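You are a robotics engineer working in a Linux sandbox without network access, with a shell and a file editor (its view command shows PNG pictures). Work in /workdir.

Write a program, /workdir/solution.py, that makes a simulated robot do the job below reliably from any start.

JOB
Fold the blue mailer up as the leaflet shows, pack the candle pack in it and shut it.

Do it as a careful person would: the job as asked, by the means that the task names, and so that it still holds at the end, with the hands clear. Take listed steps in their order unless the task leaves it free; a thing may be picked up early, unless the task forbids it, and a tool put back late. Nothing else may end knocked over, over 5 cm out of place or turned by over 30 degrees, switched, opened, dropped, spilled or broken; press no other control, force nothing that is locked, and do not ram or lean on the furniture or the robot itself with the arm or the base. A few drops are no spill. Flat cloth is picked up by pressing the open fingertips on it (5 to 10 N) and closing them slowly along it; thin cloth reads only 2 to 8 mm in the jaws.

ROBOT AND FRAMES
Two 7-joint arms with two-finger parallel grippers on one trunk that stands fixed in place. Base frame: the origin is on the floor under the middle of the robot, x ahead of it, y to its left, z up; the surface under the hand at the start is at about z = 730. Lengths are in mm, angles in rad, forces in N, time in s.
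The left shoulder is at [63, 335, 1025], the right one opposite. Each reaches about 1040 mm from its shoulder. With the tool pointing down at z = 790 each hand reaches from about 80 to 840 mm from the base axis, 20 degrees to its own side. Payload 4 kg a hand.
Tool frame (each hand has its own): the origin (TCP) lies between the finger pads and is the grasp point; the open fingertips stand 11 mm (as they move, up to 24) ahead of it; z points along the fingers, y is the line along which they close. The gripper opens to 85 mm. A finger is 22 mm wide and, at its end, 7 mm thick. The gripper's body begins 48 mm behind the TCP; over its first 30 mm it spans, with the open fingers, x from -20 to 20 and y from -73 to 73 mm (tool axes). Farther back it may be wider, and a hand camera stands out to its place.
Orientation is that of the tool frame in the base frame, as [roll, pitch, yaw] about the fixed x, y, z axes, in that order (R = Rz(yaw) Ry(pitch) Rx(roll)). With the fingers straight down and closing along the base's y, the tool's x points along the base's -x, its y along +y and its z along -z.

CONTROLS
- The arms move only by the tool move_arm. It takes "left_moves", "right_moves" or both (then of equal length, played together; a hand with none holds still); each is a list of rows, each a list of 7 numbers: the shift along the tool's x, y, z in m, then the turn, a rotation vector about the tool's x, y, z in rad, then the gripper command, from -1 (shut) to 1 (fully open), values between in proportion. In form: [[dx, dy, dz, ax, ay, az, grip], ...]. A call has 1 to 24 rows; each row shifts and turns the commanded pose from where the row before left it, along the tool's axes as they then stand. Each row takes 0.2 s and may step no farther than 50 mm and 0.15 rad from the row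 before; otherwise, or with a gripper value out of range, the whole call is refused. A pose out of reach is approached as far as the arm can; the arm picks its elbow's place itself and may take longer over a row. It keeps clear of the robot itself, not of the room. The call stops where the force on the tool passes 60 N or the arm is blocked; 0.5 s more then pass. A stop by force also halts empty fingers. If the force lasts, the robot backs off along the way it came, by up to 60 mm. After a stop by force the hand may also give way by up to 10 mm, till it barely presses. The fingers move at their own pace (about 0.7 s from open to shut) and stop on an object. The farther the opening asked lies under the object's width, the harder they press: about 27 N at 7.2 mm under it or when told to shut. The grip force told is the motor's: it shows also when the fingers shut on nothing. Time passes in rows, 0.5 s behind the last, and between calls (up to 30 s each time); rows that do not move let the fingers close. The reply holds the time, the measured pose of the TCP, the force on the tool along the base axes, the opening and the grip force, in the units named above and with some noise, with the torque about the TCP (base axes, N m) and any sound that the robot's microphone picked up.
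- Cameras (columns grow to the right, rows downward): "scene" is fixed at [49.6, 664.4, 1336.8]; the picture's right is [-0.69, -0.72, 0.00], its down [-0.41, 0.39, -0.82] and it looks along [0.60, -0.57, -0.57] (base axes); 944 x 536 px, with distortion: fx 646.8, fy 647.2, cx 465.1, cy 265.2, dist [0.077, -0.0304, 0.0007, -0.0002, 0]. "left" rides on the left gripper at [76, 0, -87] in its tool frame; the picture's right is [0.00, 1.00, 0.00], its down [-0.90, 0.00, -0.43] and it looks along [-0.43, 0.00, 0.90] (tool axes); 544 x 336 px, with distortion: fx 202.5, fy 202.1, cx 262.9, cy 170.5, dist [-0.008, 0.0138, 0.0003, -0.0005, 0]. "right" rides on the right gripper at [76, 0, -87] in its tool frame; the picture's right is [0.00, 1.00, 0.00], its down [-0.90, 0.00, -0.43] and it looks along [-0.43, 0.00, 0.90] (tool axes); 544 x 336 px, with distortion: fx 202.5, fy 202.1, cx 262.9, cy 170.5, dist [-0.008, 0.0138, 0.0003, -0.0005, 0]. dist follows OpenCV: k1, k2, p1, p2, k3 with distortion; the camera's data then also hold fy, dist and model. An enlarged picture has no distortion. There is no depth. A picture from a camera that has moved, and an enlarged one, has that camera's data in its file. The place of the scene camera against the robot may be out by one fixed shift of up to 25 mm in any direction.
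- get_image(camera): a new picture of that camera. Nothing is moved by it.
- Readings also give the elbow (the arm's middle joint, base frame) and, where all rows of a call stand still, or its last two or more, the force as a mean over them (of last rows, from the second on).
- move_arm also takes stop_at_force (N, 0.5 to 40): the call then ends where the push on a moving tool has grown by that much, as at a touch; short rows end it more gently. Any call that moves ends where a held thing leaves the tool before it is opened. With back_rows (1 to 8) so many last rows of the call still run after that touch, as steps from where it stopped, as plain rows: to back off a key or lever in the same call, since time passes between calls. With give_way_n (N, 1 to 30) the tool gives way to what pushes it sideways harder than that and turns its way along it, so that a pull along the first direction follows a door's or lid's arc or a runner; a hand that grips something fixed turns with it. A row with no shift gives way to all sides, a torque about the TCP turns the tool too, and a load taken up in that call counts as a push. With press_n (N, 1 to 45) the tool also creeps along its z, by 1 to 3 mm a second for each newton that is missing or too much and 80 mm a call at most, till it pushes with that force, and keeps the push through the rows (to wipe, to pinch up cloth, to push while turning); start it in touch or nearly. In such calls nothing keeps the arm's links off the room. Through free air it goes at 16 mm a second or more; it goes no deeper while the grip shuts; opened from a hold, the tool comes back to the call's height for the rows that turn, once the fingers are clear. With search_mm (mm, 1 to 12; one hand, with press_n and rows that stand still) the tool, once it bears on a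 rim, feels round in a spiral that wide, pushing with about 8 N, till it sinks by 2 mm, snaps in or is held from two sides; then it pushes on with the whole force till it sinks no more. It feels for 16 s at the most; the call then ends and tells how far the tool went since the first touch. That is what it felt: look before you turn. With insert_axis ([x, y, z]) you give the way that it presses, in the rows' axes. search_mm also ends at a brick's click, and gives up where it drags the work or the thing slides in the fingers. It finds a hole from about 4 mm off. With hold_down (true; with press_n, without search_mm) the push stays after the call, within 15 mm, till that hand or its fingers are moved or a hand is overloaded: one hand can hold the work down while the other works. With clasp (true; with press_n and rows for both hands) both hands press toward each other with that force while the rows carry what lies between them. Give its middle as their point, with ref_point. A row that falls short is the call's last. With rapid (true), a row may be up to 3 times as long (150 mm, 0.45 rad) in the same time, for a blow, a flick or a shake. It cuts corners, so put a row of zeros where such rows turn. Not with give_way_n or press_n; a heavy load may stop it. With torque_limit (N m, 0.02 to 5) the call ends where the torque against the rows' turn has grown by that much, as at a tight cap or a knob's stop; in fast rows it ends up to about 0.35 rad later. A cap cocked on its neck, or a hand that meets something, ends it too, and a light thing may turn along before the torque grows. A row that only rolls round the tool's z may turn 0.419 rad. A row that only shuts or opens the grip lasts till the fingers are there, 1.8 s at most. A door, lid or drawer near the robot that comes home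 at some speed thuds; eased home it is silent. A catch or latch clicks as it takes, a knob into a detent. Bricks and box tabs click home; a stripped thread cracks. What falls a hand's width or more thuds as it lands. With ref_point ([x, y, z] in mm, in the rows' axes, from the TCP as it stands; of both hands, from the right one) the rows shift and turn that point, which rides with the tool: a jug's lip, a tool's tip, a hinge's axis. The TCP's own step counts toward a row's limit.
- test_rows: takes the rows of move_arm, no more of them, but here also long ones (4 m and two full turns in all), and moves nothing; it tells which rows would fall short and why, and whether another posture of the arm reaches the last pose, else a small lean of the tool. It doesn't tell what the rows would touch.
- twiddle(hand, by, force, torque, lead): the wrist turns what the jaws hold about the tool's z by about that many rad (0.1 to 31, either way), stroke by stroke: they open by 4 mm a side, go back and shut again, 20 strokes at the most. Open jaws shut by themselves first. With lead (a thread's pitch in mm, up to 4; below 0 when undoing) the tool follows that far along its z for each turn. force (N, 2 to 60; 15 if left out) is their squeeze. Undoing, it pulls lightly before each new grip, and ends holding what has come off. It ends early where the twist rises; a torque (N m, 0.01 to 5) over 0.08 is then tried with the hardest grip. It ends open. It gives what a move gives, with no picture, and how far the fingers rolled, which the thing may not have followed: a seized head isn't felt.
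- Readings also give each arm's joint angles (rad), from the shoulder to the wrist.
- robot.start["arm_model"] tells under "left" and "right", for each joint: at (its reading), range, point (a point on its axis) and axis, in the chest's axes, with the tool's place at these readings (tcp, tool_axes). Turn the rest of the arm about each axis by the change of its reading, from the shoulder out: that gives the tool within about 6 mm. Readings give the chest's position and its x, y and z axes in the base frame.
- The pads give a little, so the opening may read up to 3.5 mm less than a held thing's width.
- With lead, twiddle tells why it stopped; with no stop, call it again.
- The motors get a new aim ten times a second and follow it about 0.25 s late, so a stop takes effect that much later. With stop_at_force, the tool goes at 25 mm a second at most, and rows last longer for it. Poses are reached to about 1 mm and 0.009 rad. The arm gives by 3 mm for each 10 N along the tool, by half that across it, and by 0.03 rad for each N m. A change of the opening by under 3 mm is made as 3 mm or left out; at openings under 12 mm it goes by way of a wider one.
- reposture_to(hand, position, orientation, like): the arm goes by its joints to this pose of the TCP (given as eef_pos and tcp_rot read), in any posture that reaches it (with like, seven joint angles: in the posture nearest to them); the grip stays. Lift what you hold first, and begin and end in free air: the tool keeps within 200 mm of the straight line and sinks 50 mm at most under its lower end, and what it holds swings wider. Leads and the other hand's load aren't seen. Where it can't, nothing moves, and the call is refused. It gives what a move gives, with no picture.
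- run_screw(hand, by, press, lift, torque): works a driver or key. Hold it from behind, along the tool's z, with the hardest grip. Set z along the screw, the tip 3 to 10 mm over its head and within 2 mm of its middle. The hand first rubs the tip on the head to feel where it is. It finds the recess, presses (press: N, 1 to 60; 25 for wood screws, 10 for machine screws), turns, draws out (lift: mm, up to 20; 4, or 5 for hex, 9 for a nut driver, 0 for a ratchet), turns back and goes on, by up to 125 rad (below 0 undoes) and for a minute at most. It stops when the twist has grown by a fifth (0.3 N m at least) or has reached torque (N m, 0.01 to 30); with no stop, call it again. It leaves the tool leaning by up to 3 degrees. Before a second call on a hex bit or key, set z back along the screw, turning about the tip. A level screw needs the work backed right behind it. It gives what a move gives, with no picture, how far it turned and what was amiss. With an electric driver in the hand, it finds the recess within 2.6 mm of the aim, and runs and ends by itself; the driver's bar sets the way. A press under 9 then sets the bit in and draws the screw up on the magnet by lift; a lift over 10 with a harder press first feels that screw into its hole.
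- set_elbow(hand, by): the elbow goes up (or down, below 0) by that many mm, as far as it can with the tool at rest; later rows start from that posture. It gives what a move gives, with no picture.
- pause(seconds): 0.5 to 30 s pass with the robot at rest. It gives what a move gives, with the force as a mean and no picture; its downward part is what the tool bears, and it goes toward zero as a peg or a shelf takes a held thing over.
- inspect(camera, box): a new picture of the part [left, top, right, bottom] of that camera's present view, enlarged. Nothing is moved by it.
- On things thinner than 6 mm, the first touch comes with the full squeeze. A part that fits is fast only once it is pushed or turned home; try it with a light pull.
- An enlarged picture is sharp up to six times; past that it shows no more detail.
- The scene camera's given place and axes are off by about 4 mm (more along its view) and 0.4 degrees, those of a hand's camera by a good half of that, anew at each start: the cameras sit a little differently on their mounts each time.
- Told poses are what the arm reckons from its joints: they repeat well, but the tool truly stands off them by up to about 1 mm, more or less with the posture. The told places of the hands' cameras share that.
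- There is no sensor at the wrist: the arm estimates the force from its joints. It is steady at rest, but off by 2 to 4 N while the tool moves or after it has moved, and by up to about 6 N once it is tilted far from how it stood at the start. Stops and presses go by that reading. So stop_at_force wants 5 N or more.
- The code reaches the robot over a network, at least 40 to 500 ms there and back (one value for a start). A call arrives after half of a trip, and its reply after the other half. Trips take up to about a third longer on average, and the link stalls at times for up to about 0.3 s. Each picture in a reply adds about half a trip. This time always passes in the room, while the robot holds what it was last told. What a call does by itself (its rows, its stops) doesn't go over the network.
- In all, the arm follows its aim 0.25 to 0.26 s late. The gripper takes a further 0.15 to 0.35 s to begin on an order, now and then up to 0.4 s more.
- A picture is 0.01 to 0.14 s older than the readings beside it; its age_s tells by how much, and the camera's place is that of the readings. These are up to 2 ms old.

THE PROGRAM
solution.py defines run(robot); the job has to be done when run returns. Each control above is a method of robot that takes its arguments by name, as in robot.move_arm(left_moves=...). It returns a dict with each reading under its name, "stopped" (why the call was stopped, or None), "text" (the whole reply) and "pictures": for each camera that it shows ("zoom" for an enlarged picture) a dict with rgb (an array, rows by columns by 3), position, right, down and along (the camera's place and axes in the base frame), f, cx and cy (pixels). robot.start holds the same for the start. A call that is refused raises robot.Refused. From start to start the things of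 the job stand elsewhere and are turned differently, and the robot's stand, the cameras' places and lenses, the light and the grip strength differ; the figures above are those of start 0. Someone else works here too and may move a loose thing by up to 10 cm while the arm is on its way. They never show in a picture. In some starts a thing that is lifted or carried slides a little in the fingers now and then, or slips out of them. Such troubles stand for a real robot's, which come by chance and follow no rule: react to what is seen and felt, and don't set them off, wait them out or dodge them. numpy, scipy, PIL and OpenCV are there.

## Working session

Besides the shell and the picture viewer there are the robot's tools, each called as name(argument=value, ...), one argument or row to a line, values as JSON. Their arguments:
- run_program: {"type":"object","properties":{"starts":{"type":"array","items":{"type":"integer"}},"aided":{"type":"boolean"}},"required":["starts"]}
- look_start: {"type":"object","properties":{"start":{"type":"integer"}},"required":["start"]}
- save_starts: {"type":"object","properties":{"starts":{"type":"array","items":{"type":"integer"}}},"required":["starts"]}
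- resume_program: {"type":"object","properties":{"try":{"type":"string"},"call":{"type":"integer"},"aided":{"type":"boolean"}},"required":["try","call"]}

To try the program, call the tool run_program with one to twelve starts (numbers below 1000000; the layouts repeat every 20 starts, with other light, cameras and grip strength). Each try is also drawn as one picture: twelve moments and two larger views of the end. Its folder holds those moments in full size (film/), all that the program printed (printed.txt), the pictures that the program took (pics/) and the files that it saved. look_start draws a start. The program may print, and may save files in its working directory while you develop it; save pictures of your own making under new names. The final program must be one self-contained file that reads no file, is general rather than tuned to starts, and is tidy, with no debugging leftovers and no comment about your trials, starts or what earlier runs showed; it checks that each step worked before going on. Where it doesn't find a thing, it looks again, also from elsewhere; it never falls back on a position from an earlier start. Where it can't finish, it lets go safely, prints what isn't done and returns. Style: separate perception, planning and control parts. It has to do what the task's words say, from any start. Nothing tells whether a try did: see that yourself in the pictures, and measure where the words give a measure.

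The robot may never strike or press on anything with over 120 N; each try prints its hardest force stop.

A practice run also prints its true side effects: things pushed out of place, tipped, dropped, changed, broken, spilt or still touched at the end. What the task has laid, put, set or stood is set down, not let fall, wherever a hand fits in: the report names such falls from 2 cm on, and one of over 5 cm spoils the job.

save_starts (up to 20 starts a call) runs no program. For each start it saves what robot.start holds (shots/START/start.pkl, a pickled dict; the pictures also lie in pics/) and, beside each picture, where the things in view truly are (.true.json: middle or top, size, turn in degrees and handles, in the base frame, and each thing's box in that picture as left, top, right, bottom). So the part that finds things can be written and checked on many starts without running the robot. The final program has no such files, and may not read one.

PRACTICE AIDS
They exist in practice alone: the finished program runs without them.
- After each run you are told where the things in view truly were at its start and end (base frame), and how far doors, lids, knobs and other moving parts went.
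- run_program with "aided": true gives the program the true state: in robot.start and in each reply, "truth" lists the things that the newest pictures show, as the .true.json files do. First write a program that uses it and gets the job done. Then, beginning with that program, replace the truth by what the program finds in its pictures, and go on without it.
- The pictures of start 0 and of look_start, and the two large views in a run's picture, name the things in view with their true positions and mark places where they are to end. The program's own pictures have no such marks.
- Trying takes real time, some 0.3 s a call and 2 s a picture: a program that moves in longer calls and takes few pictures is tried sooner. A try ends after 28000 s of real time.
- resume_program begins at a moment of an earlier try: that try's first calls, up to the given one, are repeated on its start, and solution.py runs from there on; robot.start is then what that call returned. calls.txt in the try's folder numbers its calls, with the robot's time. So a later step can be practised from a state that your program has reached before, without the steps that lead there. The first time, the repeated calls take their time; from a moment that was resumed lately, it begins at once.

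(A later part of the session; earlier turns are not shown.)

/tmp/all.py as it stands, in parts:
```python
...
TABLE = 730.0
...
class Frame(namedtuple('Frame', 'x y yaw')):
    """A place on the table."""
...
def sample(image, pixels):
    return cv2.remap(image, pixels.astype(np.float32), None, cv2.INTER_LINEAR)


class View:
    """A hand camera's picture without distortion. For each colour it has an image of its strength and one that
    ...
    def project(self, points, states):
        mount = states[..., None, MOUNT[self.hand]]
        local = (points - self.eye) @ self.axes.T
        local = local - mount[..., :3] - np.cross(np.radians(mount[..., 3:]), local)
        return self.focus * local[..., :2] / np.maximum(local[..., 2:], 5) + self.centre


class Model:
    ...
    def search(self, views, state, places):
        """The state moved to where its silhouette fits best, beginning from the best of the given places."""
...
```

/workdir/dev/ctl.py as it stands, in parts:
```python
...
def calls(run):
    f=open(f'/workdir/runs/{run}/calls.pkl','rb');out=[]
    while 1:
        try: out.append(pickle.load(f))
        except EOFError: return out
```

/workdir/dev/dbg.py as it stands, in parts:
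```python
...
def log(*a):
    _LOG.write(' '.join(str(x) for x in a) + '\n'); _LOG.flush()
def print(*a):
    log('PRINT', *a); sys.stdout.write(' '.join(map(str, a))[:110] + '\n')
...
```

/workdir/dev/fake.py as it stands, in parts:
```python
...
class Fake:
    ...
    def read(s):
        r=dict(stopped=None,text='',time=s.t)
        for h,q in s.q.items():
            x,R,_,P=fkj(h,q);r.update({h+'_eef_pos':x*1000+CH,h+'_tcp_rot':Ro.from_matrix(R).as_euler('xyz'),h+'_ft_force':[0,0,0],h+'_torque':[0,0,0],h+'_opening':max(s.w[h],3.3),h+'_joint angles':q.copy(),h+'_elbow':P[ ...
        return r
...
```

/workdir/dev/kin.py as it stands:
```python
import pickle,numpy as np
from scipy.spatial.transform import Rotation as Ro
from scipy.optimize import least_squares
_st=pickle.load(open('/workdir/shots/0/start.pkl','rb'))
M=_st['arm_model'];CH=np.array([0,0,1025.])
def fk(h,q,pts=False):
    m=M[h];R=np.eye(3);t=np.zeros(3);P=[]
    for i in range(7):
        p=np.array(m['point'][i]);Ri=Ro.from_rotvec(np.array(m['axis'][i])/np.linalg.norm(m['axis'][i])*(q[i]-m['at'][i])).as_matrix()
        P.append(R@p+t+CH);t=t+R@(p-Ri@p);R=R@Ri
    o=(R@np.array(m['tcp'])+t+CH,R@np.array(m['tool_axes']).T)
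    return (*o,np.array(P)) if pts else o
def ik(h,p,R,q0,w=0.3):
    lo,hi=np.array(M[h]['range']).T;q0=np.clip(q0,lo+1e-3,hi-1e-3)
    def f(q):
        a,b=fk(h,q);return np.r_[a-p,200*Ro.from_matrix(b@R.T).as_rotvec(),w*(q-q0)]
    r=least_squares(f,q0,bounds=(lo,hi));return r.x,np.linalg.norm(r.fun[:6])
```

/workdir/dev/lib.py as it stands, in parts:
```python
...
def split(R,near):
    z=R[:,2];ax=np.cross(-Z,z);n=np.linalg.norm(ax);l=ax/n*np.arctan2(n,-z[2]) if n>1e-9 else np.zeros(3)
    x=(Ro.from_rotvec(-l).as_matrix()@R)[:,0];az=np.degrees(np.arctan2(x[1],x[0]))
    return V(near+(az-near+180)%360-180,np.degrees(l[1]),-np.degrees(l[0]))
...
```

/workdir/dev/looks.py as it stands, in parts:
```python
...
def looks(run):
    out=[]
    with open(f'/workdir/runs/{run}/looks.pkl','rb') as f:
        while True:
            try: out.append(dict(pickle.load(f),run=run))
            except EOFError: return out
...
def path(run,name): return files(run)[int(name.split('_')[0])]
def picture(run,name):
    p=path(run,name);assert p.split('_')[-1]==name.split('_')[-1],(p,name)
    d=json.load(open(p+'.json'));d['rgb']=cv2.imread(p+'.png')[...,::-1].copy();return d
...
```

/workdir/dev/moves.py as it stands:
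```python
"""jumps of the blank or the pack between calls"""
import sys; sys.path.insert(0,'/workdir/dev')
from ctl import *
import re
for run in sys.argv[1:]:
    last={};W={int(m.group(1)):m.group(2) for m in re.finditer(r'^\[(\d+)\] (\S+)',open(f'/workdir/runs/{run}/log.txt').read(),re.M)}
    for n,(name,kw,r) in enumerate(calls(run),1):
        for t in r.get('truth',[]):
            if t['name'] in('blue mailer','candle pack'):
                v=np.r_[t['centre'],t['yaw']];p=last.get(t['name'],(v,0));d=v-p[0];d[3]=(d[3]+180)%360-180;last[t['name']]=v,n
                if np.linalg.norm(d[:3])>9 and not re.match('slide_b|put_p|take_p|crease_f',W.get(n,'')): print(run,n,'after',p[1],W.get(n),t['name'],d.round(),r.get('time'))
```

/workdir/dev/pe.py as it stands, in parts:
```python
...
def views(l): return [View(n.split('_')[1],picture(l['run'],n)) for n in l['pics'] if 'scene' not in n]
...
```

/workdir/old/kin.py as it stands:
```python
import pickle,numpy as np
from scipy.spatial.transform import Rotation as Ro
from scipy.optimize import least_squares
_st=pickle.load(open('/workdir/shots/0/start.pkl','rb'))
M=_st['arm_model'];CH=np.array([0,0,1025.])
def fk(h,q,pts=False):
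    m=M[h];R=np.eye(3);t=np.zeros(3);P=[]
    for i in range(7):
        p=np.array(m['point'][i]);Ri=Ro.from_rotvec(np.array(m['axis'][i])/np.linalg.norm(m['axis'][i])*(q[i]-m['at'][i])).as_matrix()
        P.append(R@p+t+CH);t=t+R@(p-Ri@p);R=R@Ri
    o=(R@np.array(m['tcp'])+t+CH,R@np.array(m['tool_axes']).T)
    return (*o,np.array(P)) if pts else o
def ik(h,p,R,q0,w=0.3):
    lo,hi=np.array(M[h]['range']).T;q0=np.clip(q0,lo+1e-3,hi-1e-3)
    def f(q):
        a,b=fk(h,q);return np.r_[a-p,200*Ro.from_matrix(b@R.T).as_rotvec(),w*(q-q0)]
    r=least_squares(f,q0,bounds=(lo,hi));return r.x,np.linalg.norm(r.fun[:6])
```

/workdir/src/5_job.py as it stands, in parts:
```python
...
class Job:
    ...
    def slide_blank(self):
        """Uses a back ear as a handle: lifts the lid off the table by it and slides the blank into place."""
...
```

```bash
cd /workdir && cat > dev/t2.py <<'E'
import sys,glob,re; sys.path.insert(0,'/workdir/dev')
from ctl import *
for d in sorted(glob.glob('/workdir/runs/04[3-9]_*')):
    run=d.split('/')[-1]
    try: C=calls(run)
    except Exception as e: continue
    f=[r['left_gripper_force'] for _,_,r in C if 'left_opening' in r and 2<r['left_opening']<4]
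    g=[r['right_gripper_force'] for _,_,r in C if 'right_opening' in r and 2<r['right_opening']<4]
    L=open(d+'/log.txt').read()
    m=re.search(r'slide_blank:\d+ .*w[23]\.\d.*\n.*slide_blank.*w[23]\.\d.*bw=(\d+)',L)
    print(run,np.median(f).round(1) if f else None,np.median(g).round(1) if g else None,m and m.group(1), re.findall(r'span (.*)',L))
E
python3 dev/t2.py; awk '/raise_back/{f=1} f{print} /raise_front/{exit}' runs/045_start216/log.txt | cut -c1-200
```

```text
043_start200 31.2 31.3 44 []
043_start201 29.9 30.4 44 []
043_start202 35.1 35.1 44 []
043_start203 27.2 27.2 45 []
043_start207 24.3 24.3 44 []
043_start212 20.4 20.4 44 []
043_start218 29.2 29.2 44 []
043_start219 19.4 19.4 39 []
044_start204 25.3 25.3 44 ['[298. 762.]']
044_start205 34.2 34.1 44 ['[246.6 706.6]']
044_start206 39.1 39.2 44 ['[249.3 705.3]']
044_start209 31.2 31.2 44 ['[298.4 758.4]']
044_start221 21.4 21.4 42 ['[196.4 648.4]']
044_start227 26.4 26.3 43 ['[349.6 797.6]']
045_start210 28.2 28.3 44 ['[296. 752.]']
045_start211 34.2 34.1 43 ['[298.9 750.9]']
045_start213 36.1 36.1 44 ['[246.8 702.8]']
045_start215 34.2 34.3 44 ['[348.9 792.9]']
045_start216 15.5 15.5 27 ['[247.1 699.1]']
045_start217 18.5 18.4 40 ['[314.3 706.3]']
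045_start222 36.2 36.1 44 ['[249.6 709.6]']
045_start223 24.3 24.3 42 ['[248.1 704.1]']
045_start228 32.3 32.1 44 ['[245.3 697.3]']
045_start232 19.4 19.4 43 ['[297. 753.]']
045_start234 34.1 34.2 44 ['[193.3 653.3]']
045_start239 24.4 24.3 44 ['[298.4 754.4]']
[144] raise_back:1089  t=237 L(105,55,32) F(-1,0,3) w3.2 q[-52,66,-65,111,54,34,-7,1204] -> bm=(-1,-2,2|-1,0) bw=53 lbe=55 lid=0 tf=1
[145] raise_back:1091  t=242 L(113,43,24) F(-2,1,2) w3.2 q[-72,106,-91,110,71,53,103,913] -> bm=(0,-4,2|-1,1) bw=134 lbe=-16
[146] raise_back:1092  t=243 L(111,41,25) F(-2,0,6) w5.6 q[-73,105,-90,118,82,50,109,921] -> bm=(0,-5,3|-1,1) bw=143 fw=2 lbe=-24
[147] raise_back:1095 paus t=274 -> bm=(0,-8,6|-2,3) bw=147 fw=1 lbe=-29 lfe=2 low=2
[148] raise_back:1096  t=277 L(113,52,26) F(-1,-0,2) w3.2 q[-67,98,-85,101,55,54,63,974] -> bm=(1,-1,11|-0,4) bw=92 lbe=10 lfe=1 liw=1 lwt=2
[149] raise_back:1097  t=279 L(113,51,27) F(-1,-2,2) w30.0 q[-67,98,-85,101,55,54,64,971] -> bm=(1,0,2|-0,0) bw=87 lbe=6 low=1 lwt=1
[150] raise_back:1098  t=281 L(210,-30,191) F(-1,-1,1) q[-71,70,-99,99,42,81,62,1176] -> rbe=-12
   look raise_back:1099 [461.3 166.  -91.9] moved [ 1.2 -0.5 -0.1] q0.90 2.7s back=87 lbe=6 rbe=-12 err[-0.2 -0.3  0.1] 
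[153] raise_front:1104  t=285 L(209,-37,191) F(0,-1,2) q[-72,69,-99,101,42,79,60,1179] 
```

```bash
cd /workdir && python3 dev/moves.py $(ls runs | grep ^045_) 2>&1 | head -40; for d in runs/045_*; do echo $d; grep -E "^   pack" $d/log.txt | awk '{$1="";print}' | cut -c1-90 | tr '\n' ';' | sed 's/clear//g; s/  */ /g'; echo; done | cut -c1-700
```

```text
045_start210 190 after 189 crease_side:1174 blue mailer [1. 3. 9. 0.] 371.1
045_start210 192 after 191 crease_side:1176 blue mailer [ 0. -2. -9.  0.] 373.5
045_start210 225 after 224 bring_pack:1250 candle pack [-1. -1. 27.  0.] 428.4
045_start210 226 after 225 bring_pack:1253 candle pack [-147.  277.   52.  -47.] 433.2
045_start210 246 after 245 carry:1020 blue mailer [ 41. -39.   0.  -3.] 454.5
045_start210 246 after 245 carry:1020 candle pack [ 42. -39.   0.  -3.] 454.5
045_start211 196 after 195 crease_side:1174 blue mailer [-1.  3.  9.  0.] 422.2
045_start211 198 after 197 crease_side:1176 blue mailer [ 1. -2. -9.  0.] 424.9
045_start211 233 after 232 bring_pack:1250 candle pack [-1.  1. 27.  0.] 489.5
045_start211 234 after 233 bring_pack:1253 candle pack [-105.  252.   56.   86.] 495.3
045_start211 235 after 234 bring_pack:1253 candle pack [ 4. 24. -2.  1.] 496.5
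045_start211 255 after 254 carry:1020 blue mailer [  93. -121.    1.    7.] 522.9
045_start211 255 after 254 carry:1020 candle pack [  93. -121.    0.    7.] 522.9
045_start213 143 after 142 crease_side:1174 blue mailer [ 2. -2. 10.  0.] 290.3
045_start213 145 after 144 crease_side:1176 blue mailer [ 0.  3. -9.  0.] 292.6
045_start213 193 after 192 crease_side:1176 blue mailer [  1.  -1. -10.   0.] 365.9
045_start213 227 after 226 bring_pack:1250 candle pack [ 0.  0. 28.  0.] 420.1
045_start213 228 after 227 bring_pack:1253 candle pack [-17. 316.  53.  68.] 425.4
045_start213 248 after 247 carry:1020 blue mailer [ 64. -92.   0.   3.] 445.2
045_start213 248 after 247 carry:1020 candle pack [ 64. -93.   0.   3.] 445.2
045_start215 146 after 145 crease_side:1174 blue mailer [-1. -2.  9.  0.] 309.1
045_start215 148 after 147 crease_side:1176 blue mailer [ 1.  1. -9.  0.] 311.5
045_start215 194 after 193 crease_side:1174 blue mailer [0. 3. 9. 0.] 389.7
045_start215 196 after 195 crease_side:1176 blue mailer [  1.  -2. -10.   0.] 392.2
045_start215 230 after 229 bring_pack:1250 candle pack [ 0. -1. 27.  0.] 450.6
045_start215 231 after 230 bring_pack:1253 candle pack [-207.  254.   54.  -22.] 455.5
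045_start215 251 after 250 carry:1020 blue mailer [ 66. -97.   1.   1.] 478.7
045_start215 251 after 250 carry:1020 candle pack [ 66. -97.   0.   0.] 478.7
045_start216 149 after 148 raise_back:1097 blue mailer [ 1.  0. -9.  0.] 278.8
045_start216 283 after 282 crease_side:1174 blue mailer [-2.  4.  9.  0.] 500.5
045_start216 285 after 284 crease_side:1176 blue mailer [ 1. -2. -9.  0.] 502.7
045_start216 320 after 319 bring_pack:1250 candle pack [-1.  0. 27.  0.] 555.7
045_start216 321 after 320 bring_pack:1253 candle pack [-127.  306.   55.   24.] 560.8
045_start216 341 after 340 carry:1020 blue mailer [ 104. -103.    0.    2.] 581.5
045_start216 341 after 340 carry:1020 candle pack [ 105. -104.    0.    2.] 581.5
045_start217 227 after 226 bring_pack:1250 candle pack [ 1.  0. 28.  0.] 445.2
045_start217 228 after 227 bring_pack:1253 candle pack [-116.  312.   54.  -65.] 450.6
045_start217 248 after 247 carry:1020 blue mailer [ 63. -92.   0.   0.] 473.4
045_start217 248 after 247 carry:1020 candle pack [ 63. -92.   0.   0.] 473.4
045_start222 191 after 190 crease_side:1174 blue mailer [2. 4. 9. 0.] 359.7
runs/045_start210
 find_pack:970 [ 631.8 -229. 139.6] err[-0.2 -0. 0.6]; find_pack:970 [ 631.6 -228.9 139.1] err[-0.4 0.1 0.1]; find_pack:970 [ 632.2 -229. 139.1] err[ 0.2 -0. 0.1]; find_pack:970 [ 632. -229. 139.1] err[0. 0. 0.1]; bring_pack:1244 [ 631.9 -229.4 139.6] err[-0.1 -0.4 0.6]; put_pack:1227 [481.3 45.3 93.4] err[-1.7 -0.7 0.4]; put_pack:1235 [497.8 47.2 93.8] err[-0.2 -0.8 -0.2];
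runs/045_start211
 find_pack:970 [ 548.7 -100. -3.3] err[-0.3 -0. -0.3]; find_pack:970 [ 549.1 -100.1 -3.5] err[ 0.1 -0.1 -0.5]; find_pack:970 [548.9 -99.8 -3.4] err[-0.1 0.2 -0.4]; find_pack:970 [ 548.9 -100.3 -3.5] err[-0.1 -0.3 -0.5]; bring_pack:1244 [ 548.9 -100. -3.2] err[-0.1 -0. -0.2]; put_pack:1227 [447.1 175.5 83.9] err[-0.9 -0.5 -0.1]; put_pack:1235 [461.3 171.9 82.8] err[-0.7 -1.1 -0.2];
runs/045_start213
 find_pack:970 [ 488.1 -170.1 19.4] err[-0.9 -0.1 -0.6]; find_pack:970 [ 488.4 -169.7 19.5] err[-0.6 0.3 -0.5]; find_pack:970 [ 488.4 -169.9 19.5] err[-0.6 0.1 -0.5]; find_pack:970 [ 488.2 -170.1 19.3] err[-0.8 -0.1 -0.7]; bring_pack:1244 [ 488.6 -170.3 19.5] err[-0.4 -0.3 -0.5]; put_pack:1227 [471.4 146.3 88. ] err[-0.6 0.3 -0. ]; put_pack:1235 [488.8 143. 87.3] err[-0.2 0. 0.3];
runs/045_start215
 find_pack:970 [ 670.6 -126.5 112.2] err[-0.4 0.5 0.2]; find_pack:970 [ 670.1 -126.9 112.5] err[-0.9 0.1 0.5]; find_pack:970 [ 670. -126.7 112.4] err[-1. 0.3 0.4]; find_pack:970 [ 670. -126.9 112.5] err[-1. 0.1 0.5]; bring_pack:1244 [ 670.8 -127.1 112.2] err[-0.2 -0.1 0.2]; put_pack:1227 [462.5 126.1 89.8] err[-1.5 0.1 -0.2]; put_pack:1235 [480.6 128. 90. ] err[-1.4 -0. 0. ];
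runs/045_start216
 find_pack:970 [ 569.7 -128.7 64.3] err[-0.3 0.3 0.3]; find_pack:970 [ 569.1 -129.2 64.9] err[-0.9 -0.2 0.9]; find_pack:970 [ 569. -129.1 64.7] err[-1. -0.1 0.7]; find_pack:970 [ 569.2 -128.8 64.6] err[-0.8 0.2 0.6]; find_pack:970 [ 569. -128.9 64.8] err[-1. 0.1 0.8]; find_pack:970 [ 569.1 -129.2 64.8] err[-0.9 -0.2 0.8]; find_pack:970 [ 569.3 -129.2 64.7] err[-0.7 -0.2 0.7]; bring_pack:1244 [ 569.5 -128.5 64.6] err[-0.5 0.5 0.6]; put_pack:1227 [440.9 176.9 88. ] err[-1.1 0.9 -0. ]; put_pack:1235 [455.8 175. 88.2] err[-0.2 -0. 0.2];
runs/045_start217
 find_pack:970 [ 580.7 -192.8 154.9] err[-0.3 -0.8 -0.1]; find_pack:970 [ 581.1 -192.7 154.5] err[ 0.1 -0.7 -0.5]; find_pack:970 [ 581.2 -192.5 154.5] err[ 0.2 -0.5 -0.5]; find_pack:970 [ 581.2 -192.6 154.5] err[ 0.2 -0.6 -0.5]; bring_pack:1244 [ 581.4 -192.4 154.8] err[ 0.4 -0.4 -0.2]; put_pack:1227 [464. 118.5 90.5] err[-1. -0.5 0.5]; put_pack:1235 [483.8 119.7 89.9] err[-0.2 -0.3 -0.1];
runs/045_start222
 find_pack:970 [ 566.9 -273.9 18.2] err[-0.1 0.1 0.2]; find_pack:970 [ 566.6 -274.2 17.9] err[-0.4 -0.2 -0.1]; find_pack:970 [ 566.7 -274.3 17.9] err[-0.3 -0.3 -0.1]; find_pack:970 [ 566.4 -274.2 17.7] err[-0.6 -0.2 -0.3]; bring_pack:1244 [ 566.2 -274.5 17.7] err[-0.8 -0.5 -0.3]; put_pack:1227 [478.7 1.2 90. ] err[-1.3 -0.8 0. ]; put_pack:1235 [495.7 2.4 90.4] err[-0.3 0.4 0.4];
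runs/045_start223
 find_pack:970 [ 497. -152.2 -5. ] err[ 1. -0.2 -0. ]; find_pack:970 [ 496.4 -152.5 -5. ] err[ 0.4 -0.5 -0. ]; find_pack:970 [ 496.6 -152.5 -5.1] err[ 0.6 -0.5 -0.1]; find_pack:970 [ 496.3 -152.5 -5. ] err[ 0.3 -0.5 -0. ]; bring_pack:1244 [ 495.8 -151.4 -4.7] err[-0.2 0.6 0.3]; put_pack:1227 [462.1 150. 84.9] err[-0.9 -0. -0.1]; put_pack:1235 [476.9 146.6 84.1] err[-0.1 -1.4 0.1];
runs/045_start228
 find_pack:970 [ 461.4 -118.5 14.6] err[-0.6 -0.5 -0.4]; find_pack:970 [ 461.4 -118.5 14.4] err[-0.6 -0.5 -0.6]; find_pack:970 [ 461.4 -118.3 14.4] err[-0.6 -0.3 -0.6]; find_pack:970 [ 461.5 -118.5 14.2] err[-0.5 -0.5 -0.8]; bring_pack:1244 [ 461.7 -118.2 14.4] err[-0.3 -0.2 -0.6]; put_pack:1227 [452.9 171.9 82.8] err[-1.1 -0.1 -0.2]; put_pack:1235 [469.2 169.8 83.1] err[-0.8 -0.2 0.1];
runs/045_start232
 find_pack:970 [ 451.7 -129.9 7.6] err[-0.3 0.1 -0.4]; find_pack:970 [ 451. -130. 7.2] err[-1. -0. -0.8]; find_pack:970 [ 451.2 -129.9 7.1] err[-0.8 0.1 -0.9]; find_pack:970 [ 451. -128.6 7.4] err[ 0. 0.4 -0.6]; bring_pack:1244 [ 451.6 -129. 7.6] err[ 0.6 -0. -0.4]; put_pack:1227 [471. 157.9 92.7] err[-1. -0.1 -0.3]; put_pack:1235 [488.4 158. 92.6] err[ 0.4 -0. -0.4];
runs/045_start234
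 find_pack:970 [ 592. -238.2 101.1] err[-0. -0.2 0.1]; find_pack:970 [ 591.7 -239. 101.1] err[-0.3 -1. 0.1]; find_pack:970 [ 591.4 -238.9 101.1] err[-0.6 -0.9 0.1]; find_pack:970 [ 591.4 -239.1 101.1] err[-0.6 -1.1 0.1]; bring_pack:1244 [ 591.7 -237.5 101.3] err[-0.3 0.5 0.3]; put_pack:1227 [474.5 66.8 91.7] err[-0.5 -0.2 -0.3]; put_pack:1235 [492.9 68.3 92.1] err[-0.1 -0.7 0.1];
runs/045_start239
 find_pack:970 [580.3 -12.9 9.8] err[-0.7 -0.9 -0.2]; find_pack:970 [580.3 -12.9 9.4] err[-0.7 -0.9 -0.6]; find_pack:970 [580.5 -12.7 9.5] err[-0.5 -0.7 -0.5]; find_pack:970 [580.2 -13. 9.5] err[-0.8 -1. -0.5]; bring_pack:1244 [580.6 -12.4 9.6] err[-0.4 -0.4 -0.4]; put_pack:1227 [418.6 210.8 83.4] err[-1.4 -0.2 0.4]; put_pack:1235 [434.1 208. 83. ] err[0.1 0. 0. ];
```

```bash
cd /workdir && for d in runs/045_*; do echo "$d $(grep -E '^   look shut_lid' $d/log.txt | tail -1 | cut -c24-150)"; done; grep -h "stopped in" runs/045_*/log.txt | cut -c1-40,100-330 | sed 's/q\[[^]]*\]//' | awk '{print $2}' | sort | uniq -c; grep -h "^   look" runs/045_*/log.txt | grep -oE "q0\.[0-9]+" | sort | uniq -c | head -12
```

```text
runs/045_start210 549.1  11.4 -91.1] moved [ 0.3  0.9 -0.6] q0.91 3.5s lid=83 flap=91 err[0.6 0.1 0.1] lt84/93
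runs/045_start211 564.6  53.9 -90.9] moved [ 0.1  2.4 -0. ] q0.94 3.8s lid=83 flap=90 err[ 0.  1. -0.] 
runs/045_start213 565.4  55.3 -92.3] moved [ 0.5  1.1 -0.7] q0.92 3.8s lid=83 flap=90 err[-0.   0.7 -0.2] 
runs/045_start215 557.1  33.7 -90.8] moved [ 0.2  2.1 -0.9] q0.92 3.7s lid=83 flap=91 err[0.3 0.5 0.1] 
runs/045_start216 568.3  77.3 -91.6] moved [-2.1  1.1 -0.5] q0.88 3.2s lid=83 flap=90 err[-2.3  0.2  0.2] 
runs/045_start217 556.2  30.4 -91.6] moved [-0.5  1.6 -0.5] q0.91 3.9s lid=83 flap=91 err[-0.4  1.2  0.2] 
runs/045_start222 551.4  11.8 -91.1] moved [ 0.4  1.5 -0.5] q0.93 3.7s lid=83 flap=91 err[-0.2  0.4  0.1] 
runs/045_start223 551.4  13.  -90.9] moved [-1.4  0.9 -0.2] q0.94 3.8s lid=83 flap=91 err[-0.7  1.1 -0. ] 
runs/045_start228 554.4  35.7 -91.5] moved [ 0.   0.6 -0.5] q0.95 3.8s lid=83 flap=90 err[-0.   0.4  0.3] lt80/88
runs/045_start232 559.8  40.1 -91.1] moved [ 0.4  1.7 -0.9] q0.93 3.6s lid=83 flap=91 err[0.2 0.8 0.1] lt84/92
runs/045_start234 546.9   9.1 -90.5] moved [ 0.1  1.3 -0.2] q0.93 3.7s lid=83 flap=91 err[-0.2  0.5 -0.2] 
runs/045_start239 571.7  82.8 -89.9] moved [1.8 1.6 0.1] q0.93 3.6s lid=84 flap=90 err[1.2 0.4 0.4] lt81/93
     12 put_pack:1230
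      1 q0.67
      1 q0.72
      1 q0.74
      5 q0.75
      2 q0.76
      7 q0.77
      2 q0.78
     10 q0.79
     10 q0.80
     19 q0.81
     17 q0.82
     28 q0.83
```

```bash
cd /workdir && cat dev/looks.py | head -30; cat > dev/t3.py <<'E'
import sys; sys.path.insert(0,'/workdir/dev')
import cv2, numpy as np, glob
run=sys.argv[1]
fs=sorted(glob.glob(f'/workdir/runs/{run}/pics/*.png'))[int(sys.argv[2]):int(sys.argv[3])]
print([f.split('/')[-1] for f in fs])
ims=[cv2.imread(f) for f in fs]; ims=[cv2.resize(i,(544,336)) for i in ims]
while len(ims)%3: ims.append(ims[0]*0)
cv2.imwrite('/tmp/a.jpg',np.vstack([np.hstack(ims[i:i+3]) for i in range(0,len(ims),3)]))
E
python3 dev/t3.py 045_start217 5 11
```

```text
"""offline access to the recorded looks"""
import pickle, json, glob, os, functools, numpy as np, cv2
def looks(run):
    out=[]
    with open(f'/workdir/runs/{run}/looks.pkl','rb') as f:
        while True:
            try: out.append(dict(pickle.load(f),run=run))
            except EOFError: return out
@functools.lru_cache(None)
def files(run):
    n=[int(l.split()[0]) for l in open(f'/workdir/runs/{run}/calls.txt') if 'get_image' in l or 'inspect' in l]
    f=[p[:-4] for p in sorted(glob.glob(f'/workdir/runs/{run}/pics/*.png'),key=lambda p:int(os.path.basename(p).split('_')[0])) if '/000_' not in p]
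    return dict(zip(n,f))
def path(run,name): return files(run)[int(name.split('_')[0])]
def picture(run,name):
    p=path(run,name);assert p.split('_')[-1]==name.split('_')[-1],(p,name)
    d=json.load(open(p+'.json'));d['rgb']=cv2.imread(p+'.png')[...,::-1].copy();return d
def sheet(out,ims,cols=3,w=544):
    ims=[cv2.resize(i,(w,w*336//544),interpolation=cv2.INTER_AREA if i.shape[1]>w else cv2.INTER_CUBIC) for i in ims];ims+=[ims[0]*0]*(-len(ims)%cols)
    cv2.imwrite(out,np.vstack([np.hstack(ims[i:i+cols]) for i in range(0,len(ims),cols)])[...,::-1],[1,90])
['010_left.png', '011_right.png', '013_left.png', '015_right.png', '017_left.png', '018_right.png']
```

View /tmp/a.jpg

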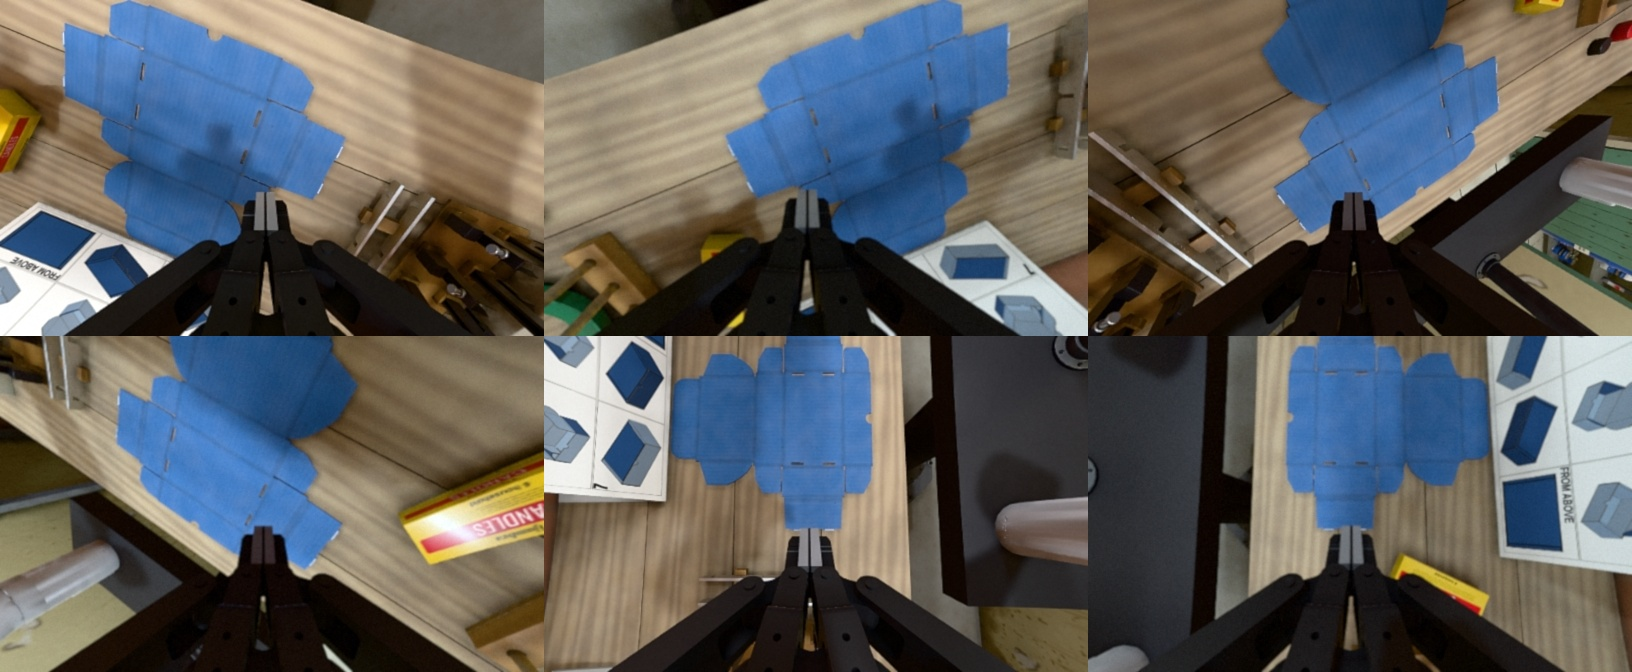

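```bash
cd /workdir && cat dev/pe.py | head -30; cat > dev/p13.py <<'E'
from pe import *
import glob,re
def variants(views, box, mounts):
    xs, ys = box.x + np.arange(-260, 421, 4), box.y + np.arange(-300, 301, 10)
    points = np.stack(np.broadcast_arrays(xs, ys[:, None], TABLE), -1)
    red, _, blue = np.moveaxis([sample(view.rgb, view.project(points, mounts)) for view in views], -1, 0)
    tint = (blue - red) / (blue + red + 20)
    seen = (red > 55) & (tint < 0.2)
    out=[]
    for mode in (0,1,2):
        if mode==0: ref=0.55*np.percentile(tint[seen],40)
        else: ref=(0.55,0.45)[mode-1]*np.array([np.percentile(t[s],40) for t,s in zip(tint,seen)])[:,None,None]
        wood=seen&(tint<ref)
        other = (seen & ~wood).sum((0, 1)) / (seen.sum((0, 1)) + 1)
        o=other>0.35
        before, behind = xs[o & (xs < box.x - 60)], xs[o & (xs > box.x + 120)]
        out.append((before.max(initial=xs[0]), behind.min(initial=xs[-1]), other))
    return xs,out
for d in sorted(glob.glob('/workdir/runs/04[3-9]_*')):
    run=d.split('/')[-1]
    L=[l for l in looks(run) if l['kind']=='calibrate']
    if not L or not L[0]['box']: continue
    l=L[0]; views=[View(n.split('_')[1],picture(run,n)) for n in l['pics']]
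    from ctl import calls
    legs=min(t['centre'][0] for _,_,r in calls(run) for t in r.get('truth',[]) if t['name']=='cooker leg')
    xs,out=variants(views,Frame(*l['box']),np.zeros(12))
    m=(xs>legs-195)&(xs<legs+225)
    print(run,' | '.join(f'{a-legs+212:.0f} {b-legs-242:.0f} max{o[m].max():.2f}' for a,b,o in out))
E
cd dev && python3 p13.py
```

```text
"""offline perception bench"""
import sys,os,time; os.environ['OMP_NUM_THREADS']='1'; os.environ['OPENBLAS_NUM_THREADS']='1'
sys.path.insert(0,'/workdir/dev')
from looks import *
exec(compile(''.join(open(f).read() for f in sorted(glob.glob('/workdir/src/*.py'))),'all','exec'))
cv2.setNumThreads(1)
np.set_printoptions(precision=1,suppress=True,linewidth=180)
RUNS=[os.path.basename(d) for d in sorted(glob.glob('/workdir/runs/%s_*'%os.environ.get('R','044')))]
def views(l): return [View(n.split('_')[1],picture(l['run'],n)) for n in l['pics'] if 'scene' not in n]
def draw(M,v,state,k=1,reach=3):
    im=cv2.resize(np.uint8(np.clip(v.rgb,0,255)),None,fx=k,fy=k,interpolation=cv2.INTER_CUBIC);e=M.edges(v,state)
    if not len(e.index): return im
    m,c=M.measure(v,e,reach)
    for p,n,s,l,d,cl in zip(e.pixel,e.normal,e.shift,e.line,m,c):
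        q=(p+n*s+.5)*k-.5
        cv2.circle(im,tuple(np.int32(q*16)),12*k//2+8,((0,255,255) if l else (0,255,0)) if abs(d)<1.2 else (255,160,0) if np.isfinite(d) else (255,0,255) if cl else (160,160,160),-1,cv2.LINE_AA,4)
    return imTraceback (most recent call last):
  File "/workdir/dev/p13.py", line 26, in <module>
    xs,out=variants(views,Frame(*l['box']),np.zeros(12))
           ~~~~~~~~^^^^^^^^^^^^^^^^^^^^^^^^^^^^^^^^^^^^^
  File "/workdir/dev/p13.py", line 6, in variants
    red, _, blue = np.moveaxis([sample(view.rgb, view.project(points, mounts)) for view in views], -1, 0)
                                                 ~~~~~~~~~~~~^^^^^^^^^^^^^^^^
  File "all", line 190, in project
KeyError: 'scene'
```

```bash
cd /workdir/dev && sed -i "s/; views=\[View(n.split('_')\[1\],picture(run,n)) for n in l\['pics'\]\]/; V=views(l)/; s/variants(views,Frame/variants(V,Frame/" p13.py && python3 p13.py
```

```text
043_start200 3 -3 max0.32 | 3 -3 max0.33 | -1 1 max0.32
043_start201 -0 2 max0.28 | -0 2 max0.28 | -4 2 max0.28
043_start202 2 4 max0.36 | 2 4 max0.36 | -2 4 max0.34
043_start203 2 4 max0.23 | 2 4 max0.23 | 2 4 max0.23
043_start207 4 -6 max0.21 | 4 -6 max0.20 | -0 -6 max0.19
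043_start212 -2 -4 max0.19 | -2 -4 max0.19 | -6 -4 max0.19
043_start218 1 3 max0.25 | 1 3 max0.28 | 1 3 max0.24
043_start219 -1 -3 max0.21 | -1 -3 max0.19 | -5 -3 max0.19
044_start204 0 10 max0.19 | 0 10 max0.19 | -4 10 max0.19
044_start205 1 3 max0.22 | 1 3 max0.22 | 1 3 max0.21
044_start206 3 5 max0.29 | 3 5 max0.29 | 3 5 max0.28
044_start209 -1 1 max0.34 | -1 1 max0.33 | -5 5 max0.30
044_start221 -4 -6 max0.27 | -4 -6 max0.27 | -4 -6 max0.27
044_start227 -0 -2 max0.21 | -0 -2 max0.21 | -0 -2 max0.20
045_start210 1 -1 max0.32 | 1 -1 max0.31 | 1 -1 max0.30
045_start211 -2 4 max0.29 | -2 4 max0.28 | -6 4 max0.26
045_start213 1 -1 max0.31 | -3 -1 max0.30 | -67 3 max0.29
045_start215 2 -8 max0.30 | 2 -8 max0.30 | -2 -8 max0.29
045_start216 -1 -3 max0.23 | -1 -3 max0.23 | -1 1 max0.23
045_start217 67 1 max0.48 | 67 5 max0.48 | 67 5 max0.45
045_start222 -2 8 max0.32 | -2 8 max0.31 | -2 8 max0.31
045_start223 2 8 max0.21 | 2 8 max0.21 | -2 8 max0.21
045_start228 -2 -4 max0.25 | -2 -4 max0.24 | -58 -4 max0.24
045_start232 2 0 max0.20 | -2 0 max0.21 | -6 0 max0.18
045_start234 -5 1 max0.28 | -17 1 max0.27 | -17 1 max0.25
045_start239 -1 1 max0.23 | -1 1 max0.25 | -1 1 max0.23
```

```bash
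cd /workdir/dev && cat > p14.py <<'E'
from pe import *
rows=[]
for run in sys.argv[1:]:
    l=[l for l in looks(run) if l['kind']=='calibrate'][0]; V=views(l); box=Frame(*l['box'])
    xs, ys = box.x + np.arange(-260, 421, 4), box.y + np.arange(-300, 301, 4)
    points = np.stack(np.broadcast_arrays(xs, ys[:, None], TABLE), -1)
    rgb=np.array([sample(view.rgb, view.project(points, np.zeros(12))) for view in V]); red,_,blue=np.moveaxis(rgb,-1,0)
    tint = (blue - red) / (blue + red + 20); seen = (red > 55) & (tint < 0.2)
    wood=seen&(tint<0.55*np.percentile(tint[seen],40))
    print(np.percentile(tint[seen],40),[np.percentile(t[s],40).round(2) for t,s in zip(tint,seen)])
    m=np.uint8(np.stack([(seen&~wood)*255,wood*160,wood*0],-1))
    rows+=[np.hstack(np.uint8(rgb)),np.hstack(m)]
cv2.imwrite('/tmp/a.jpg',cv2.resize(np.vstack(rows),None,fx=1.5,fy=1.5)[...,::-1])
E
python3 p14.py 045_start217 045_start213
```

```text
-0.14575224 [np.float32(-0.16), np.float32(-0.12), np.float32(-0.16), np.float32(-0.14), np.float32(-0.15), np.float32(-0.11)]
-0.20652373 [np.float32(-0.19), np.float32(-0.22), np.float32(-0.18), np.float32(-0.22), np.float32(-0.18), np.float32(-0.21)]
```

View /tmp/a.jpg

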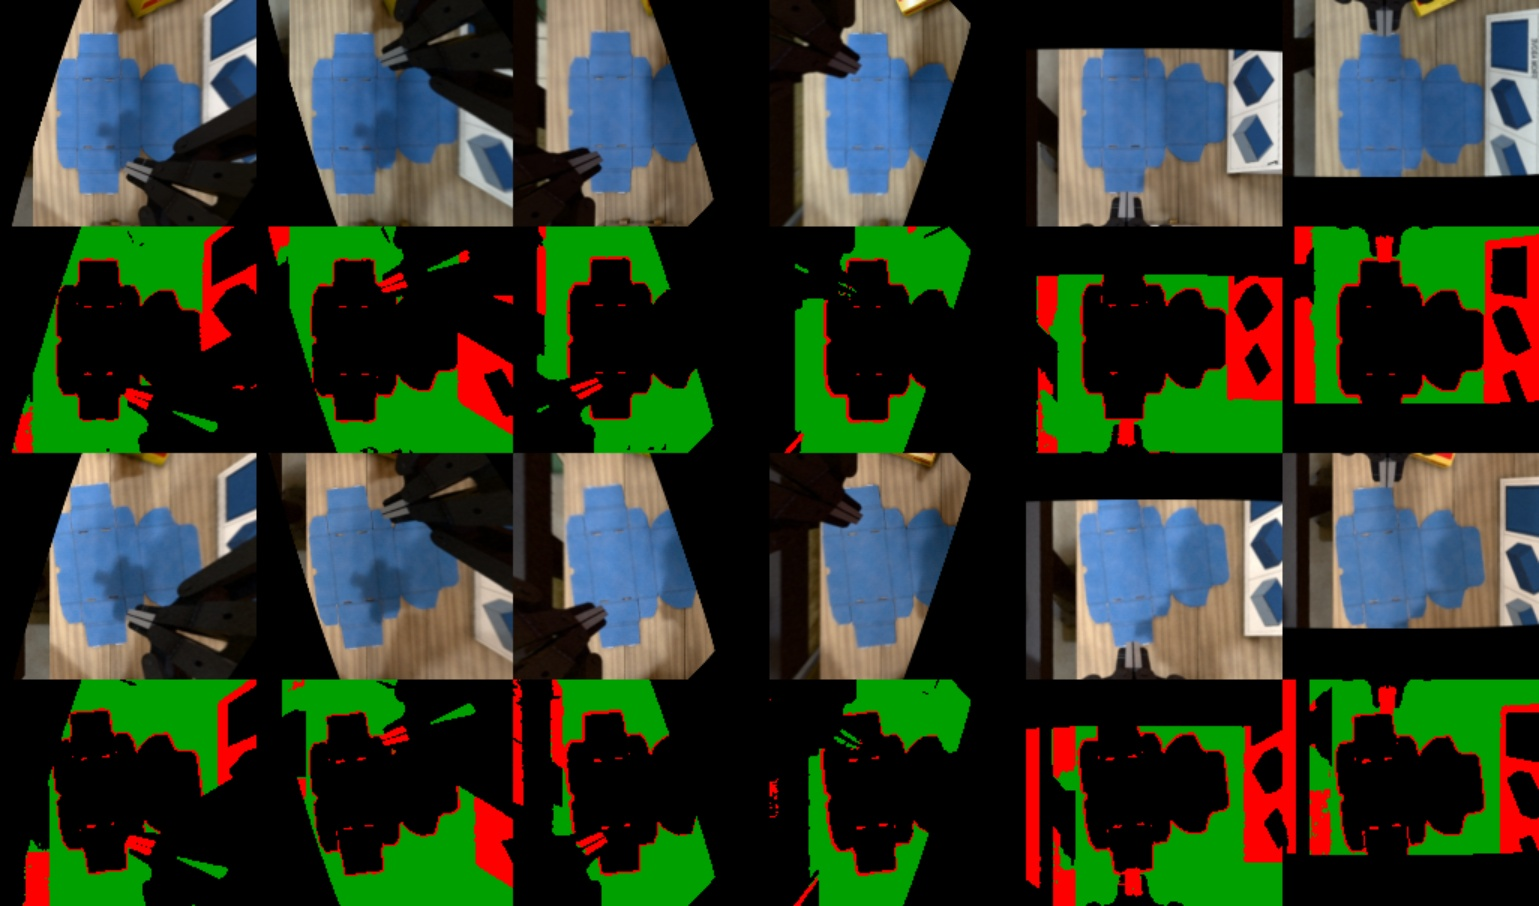

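```bash
cd /workdir/dev && python3 - <<'E'
s=open('p13.py').read()
s=s.replace("if mode==0: ref=0.55*np.percentile(tint[seen],40)\n        else: ref=(0.55,0.45)[mode-1]*np.array([np.percentile(t[s],40) for t,s in zip(tint,seen)])[:,None,None]","ref=(0.55,0.55,0.62)[mode]*np.percentile(tint[seen],40)")
s=s.replace("        o=other>0.35\n","        if mode: other=np.convolve((seen & ~wood).sum((0, 1)),np.ones(3),'same')/(np.convolve(seen.sum((0, 1)),np.ones(3),'same')+1)\n        o=other>0.35\n")
open('p13.py','w').write(s)
E
python3 p13.py
```

```text
043_start200 3 -3 max0.32 | 3 -3 max0.29 | 3 -3 max0.30
043_start201 -0 2 max0.28 | -0 2 max0.25 | -0 2 max0.26
043_start202 2 4 max0.36 | 2 4 max0.33 | 2 4 max0.34
043_start203 2 4 max0.23 | -2 4 max0.20 | 2 4 max0.21
043_start207 4 -6 max0.21 | 4 -6 max0.19 | 4 -6 max0.20
043_start212 -2 -4 max0.19 | -2 -4 max0.17 | -2 -4 max0.17
043_start218 1 3 max0.25 | 1 3 max0.25 | 1 -1 max0.26
043_start219 -1 -3 max0.21 | -1 -3 max0.18 | -1 -3 max0.30
044_start204 0 10 max0.19 | -4 10 max0.18 | 0 6 max0.19
044_start205 1 3 max0.22 | 1 3 max0.21 | 1 3 max0.22
044_start206 3 5 max0.29 | 3 5 max0.29 | 7 5 max0.30
044_start209 -1 1 max0.34 | -1 1 max0.29 | -1 1 max0.30
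044_start221 -4 -6 max0.27 | -4 -6 max0.25 | -4 -6 max0.26
044_start227 -0 -2 max0.21 | -0 -2 max0.20 | -0 -2 max0.21
045_start210 1 -1 max0.32 | 1 -1 max0.30 | 1 -1 max0.31
045_start211 -2 4 max0.29 | -2 4 max0.25 | -2 4 max0.27
045_start213 1 -1 max0.31 | -3 -1 max0.29 | 1 -1 max0.29
045_start215 2 -8 max0.30 | 2 -8 max0.29 | 2 -8 max0.30
045_start216 -1 -3 max0.23 | -1 -3 max0.22 | -1 -3 max0.24
045_start217 67 1 max0.48 | -1 1 max0.33 | 67 1 max0.35
045_start222 -2 8 max0.32 | -2 8 max0.30 | 2 8 max0.30
045_start223 2 8 max0.21 | -2 8 max0.21 | 2 4 max0.22
045_start228 -2 -4 max0.25 | -2 -4 max0.23 | -2 -8 max0.23
045_start232 2 0 max0.20 | 2 0 max0.16 | 2 0 max0.17
045_start234 -5 1 max0.28 | -5 1 max0.25 | -5 1 max0.26
045_start239 -1 1 max0.23 | -1 1 max0.20 | -1 -3 max0.21
```

```bash
cd /workdir/dev && python3 - <<'E'
s=open('p13.py').read()
s=s.replace("        if mode: other=np.convolve((seen & ~wood).sum((0, 1)),np.ones(3),'same')/(np.convolve(seen.sum((0, 1)),np.ones(3),'same')+1)\n","")
s=s.replace("        ref=(0.55,0.55,0.62)[mode]","        if mode==1: seen=np.array([cv2.erode(np.uint8(m),np.ones((3,5))) for m in seen])>0\n        ref=(0.55,0.55,0.62)[mode]").replace("o=other>0.35","o=other>(.35,.3,.3)[mode]")
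open('p13.py','w').write(s)
E
python3 p13.py
```

```text
043_start200 3 -3 max0.32 | 3 -3 max0.14 | 3 -3 max0.14
043_start201 -0 2 max0.28 | 4 2 max0.10 | 4 2 max0.10
043_start202 2 4 max0.36 | 2 0 max0.11 | 6 0 max0.11
043_start203 2 4 max0.23 | 2 4 max0.07 | 6 0 max0.07
043_start207 4 -6 max0.21 | 4 -6 max0.10 | 4 -6 max0.11
043_start212 -2 -4 max0.19 | -2 -4 max0.06 | 2 -8 max0.06
043_start218 1 3 max0.25 | 1 -1 max0.08 | 5 -1 max0.15
043_start219 -1 -3 max0.21 | 3 -3 max0.08 | 43 -7 max0.36
044_start204 0 10 max0.19 | 0 10 max0.06 | 0 6 max0.06
044_start205 1 3 max0.22 | 5 3 max0.06 | 5 3 max0.06
044_start206 3 5 max0.29 | 3 5 max0.13 | 7 5 max0.13
044_start209 -1 1 max0.34 | -1 5 max0.09 | -1 5 max0.09
044_start221 -4 -6 max0.27 | 0 -6 max0.14 | 0 -6 max0.14
044_start227 -0 -2 max0.21 | -0 -2 max0.11 | -0 -6 max0.11
045_start210 1 -1 max0.32 | 1 -1 max0.13 | 5 -1 max0.13
045_start211 -2 4 max0.29 | 2 0 max0.11 | 2 0 max0.11
045_start213 1 -1 max0.31 | 1 -1 max0.13 | 1 -1 max0.13
045_start215 2 -8 max0.30 | 2 -12 max0.10 | 2 -12 max0.10
045_start216 -1 -3 max0.23 | 3 -3 max0.12 | 3 -3 max0.12
045_start217 67 1 max0.48 | 3 5 max0.13 | 3 5 max0.13
045_start222 -2 8 max0.32 | 2 8 max0.08 | 2 4 max0.08
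045_start223 2 8 max0.21 | 2 4 max0.09 | 2 4 max0.09
045_start228 -2 -4 max0.25 | -2 -8 max0.10 | 2 -8 max0.10
045_start232 2 0 max0.20 | 2 0 max0.10 | 2 -4 max0.10
045_start234 -5 1 max0.28 | -1 1 max0.10 | -1 1 max0.10
045_start239 -1 1 max0.23 | 3 -3 max0.07 | 3 -3 max0.07
```

```bash
cd /workdir/dev && python3 - <<'E'
s=open('p13.py').read()
s=s.replace("ref=(0.55,0.55,0.62)[mode]*np.percentile(tint[seen],40)","ref=(0.55,0.55,0.62)[mode]*np.array([np.percentile(t[s],40) for t,s in zip(tint,seen)])[:,None,None]").replace("mode==1:","mode==0:").replace("(0.55,0.55,0.62)","(0.48,0.55,0.62)").replace("(.35,.3,.3)","(.3,.3,.3)")
open('p13.py','w').write(s)
E
python3 p13.py | awk '{a=0; for(i=2;i<=NF;i++) if ($i ~ /^-?[0-9]+$/ && ($i>8||$i<-8)) a=1; if (a || $0 ~ /max0\.[2-9]/) print}'
```

```text
044_start204 0 10 max0.06 | 0 10 max0.06 | 0 6 max0.06
045_start215 2 -12 max0.10 | 2 -12 max0.10 | 6 -12 max0.10
```

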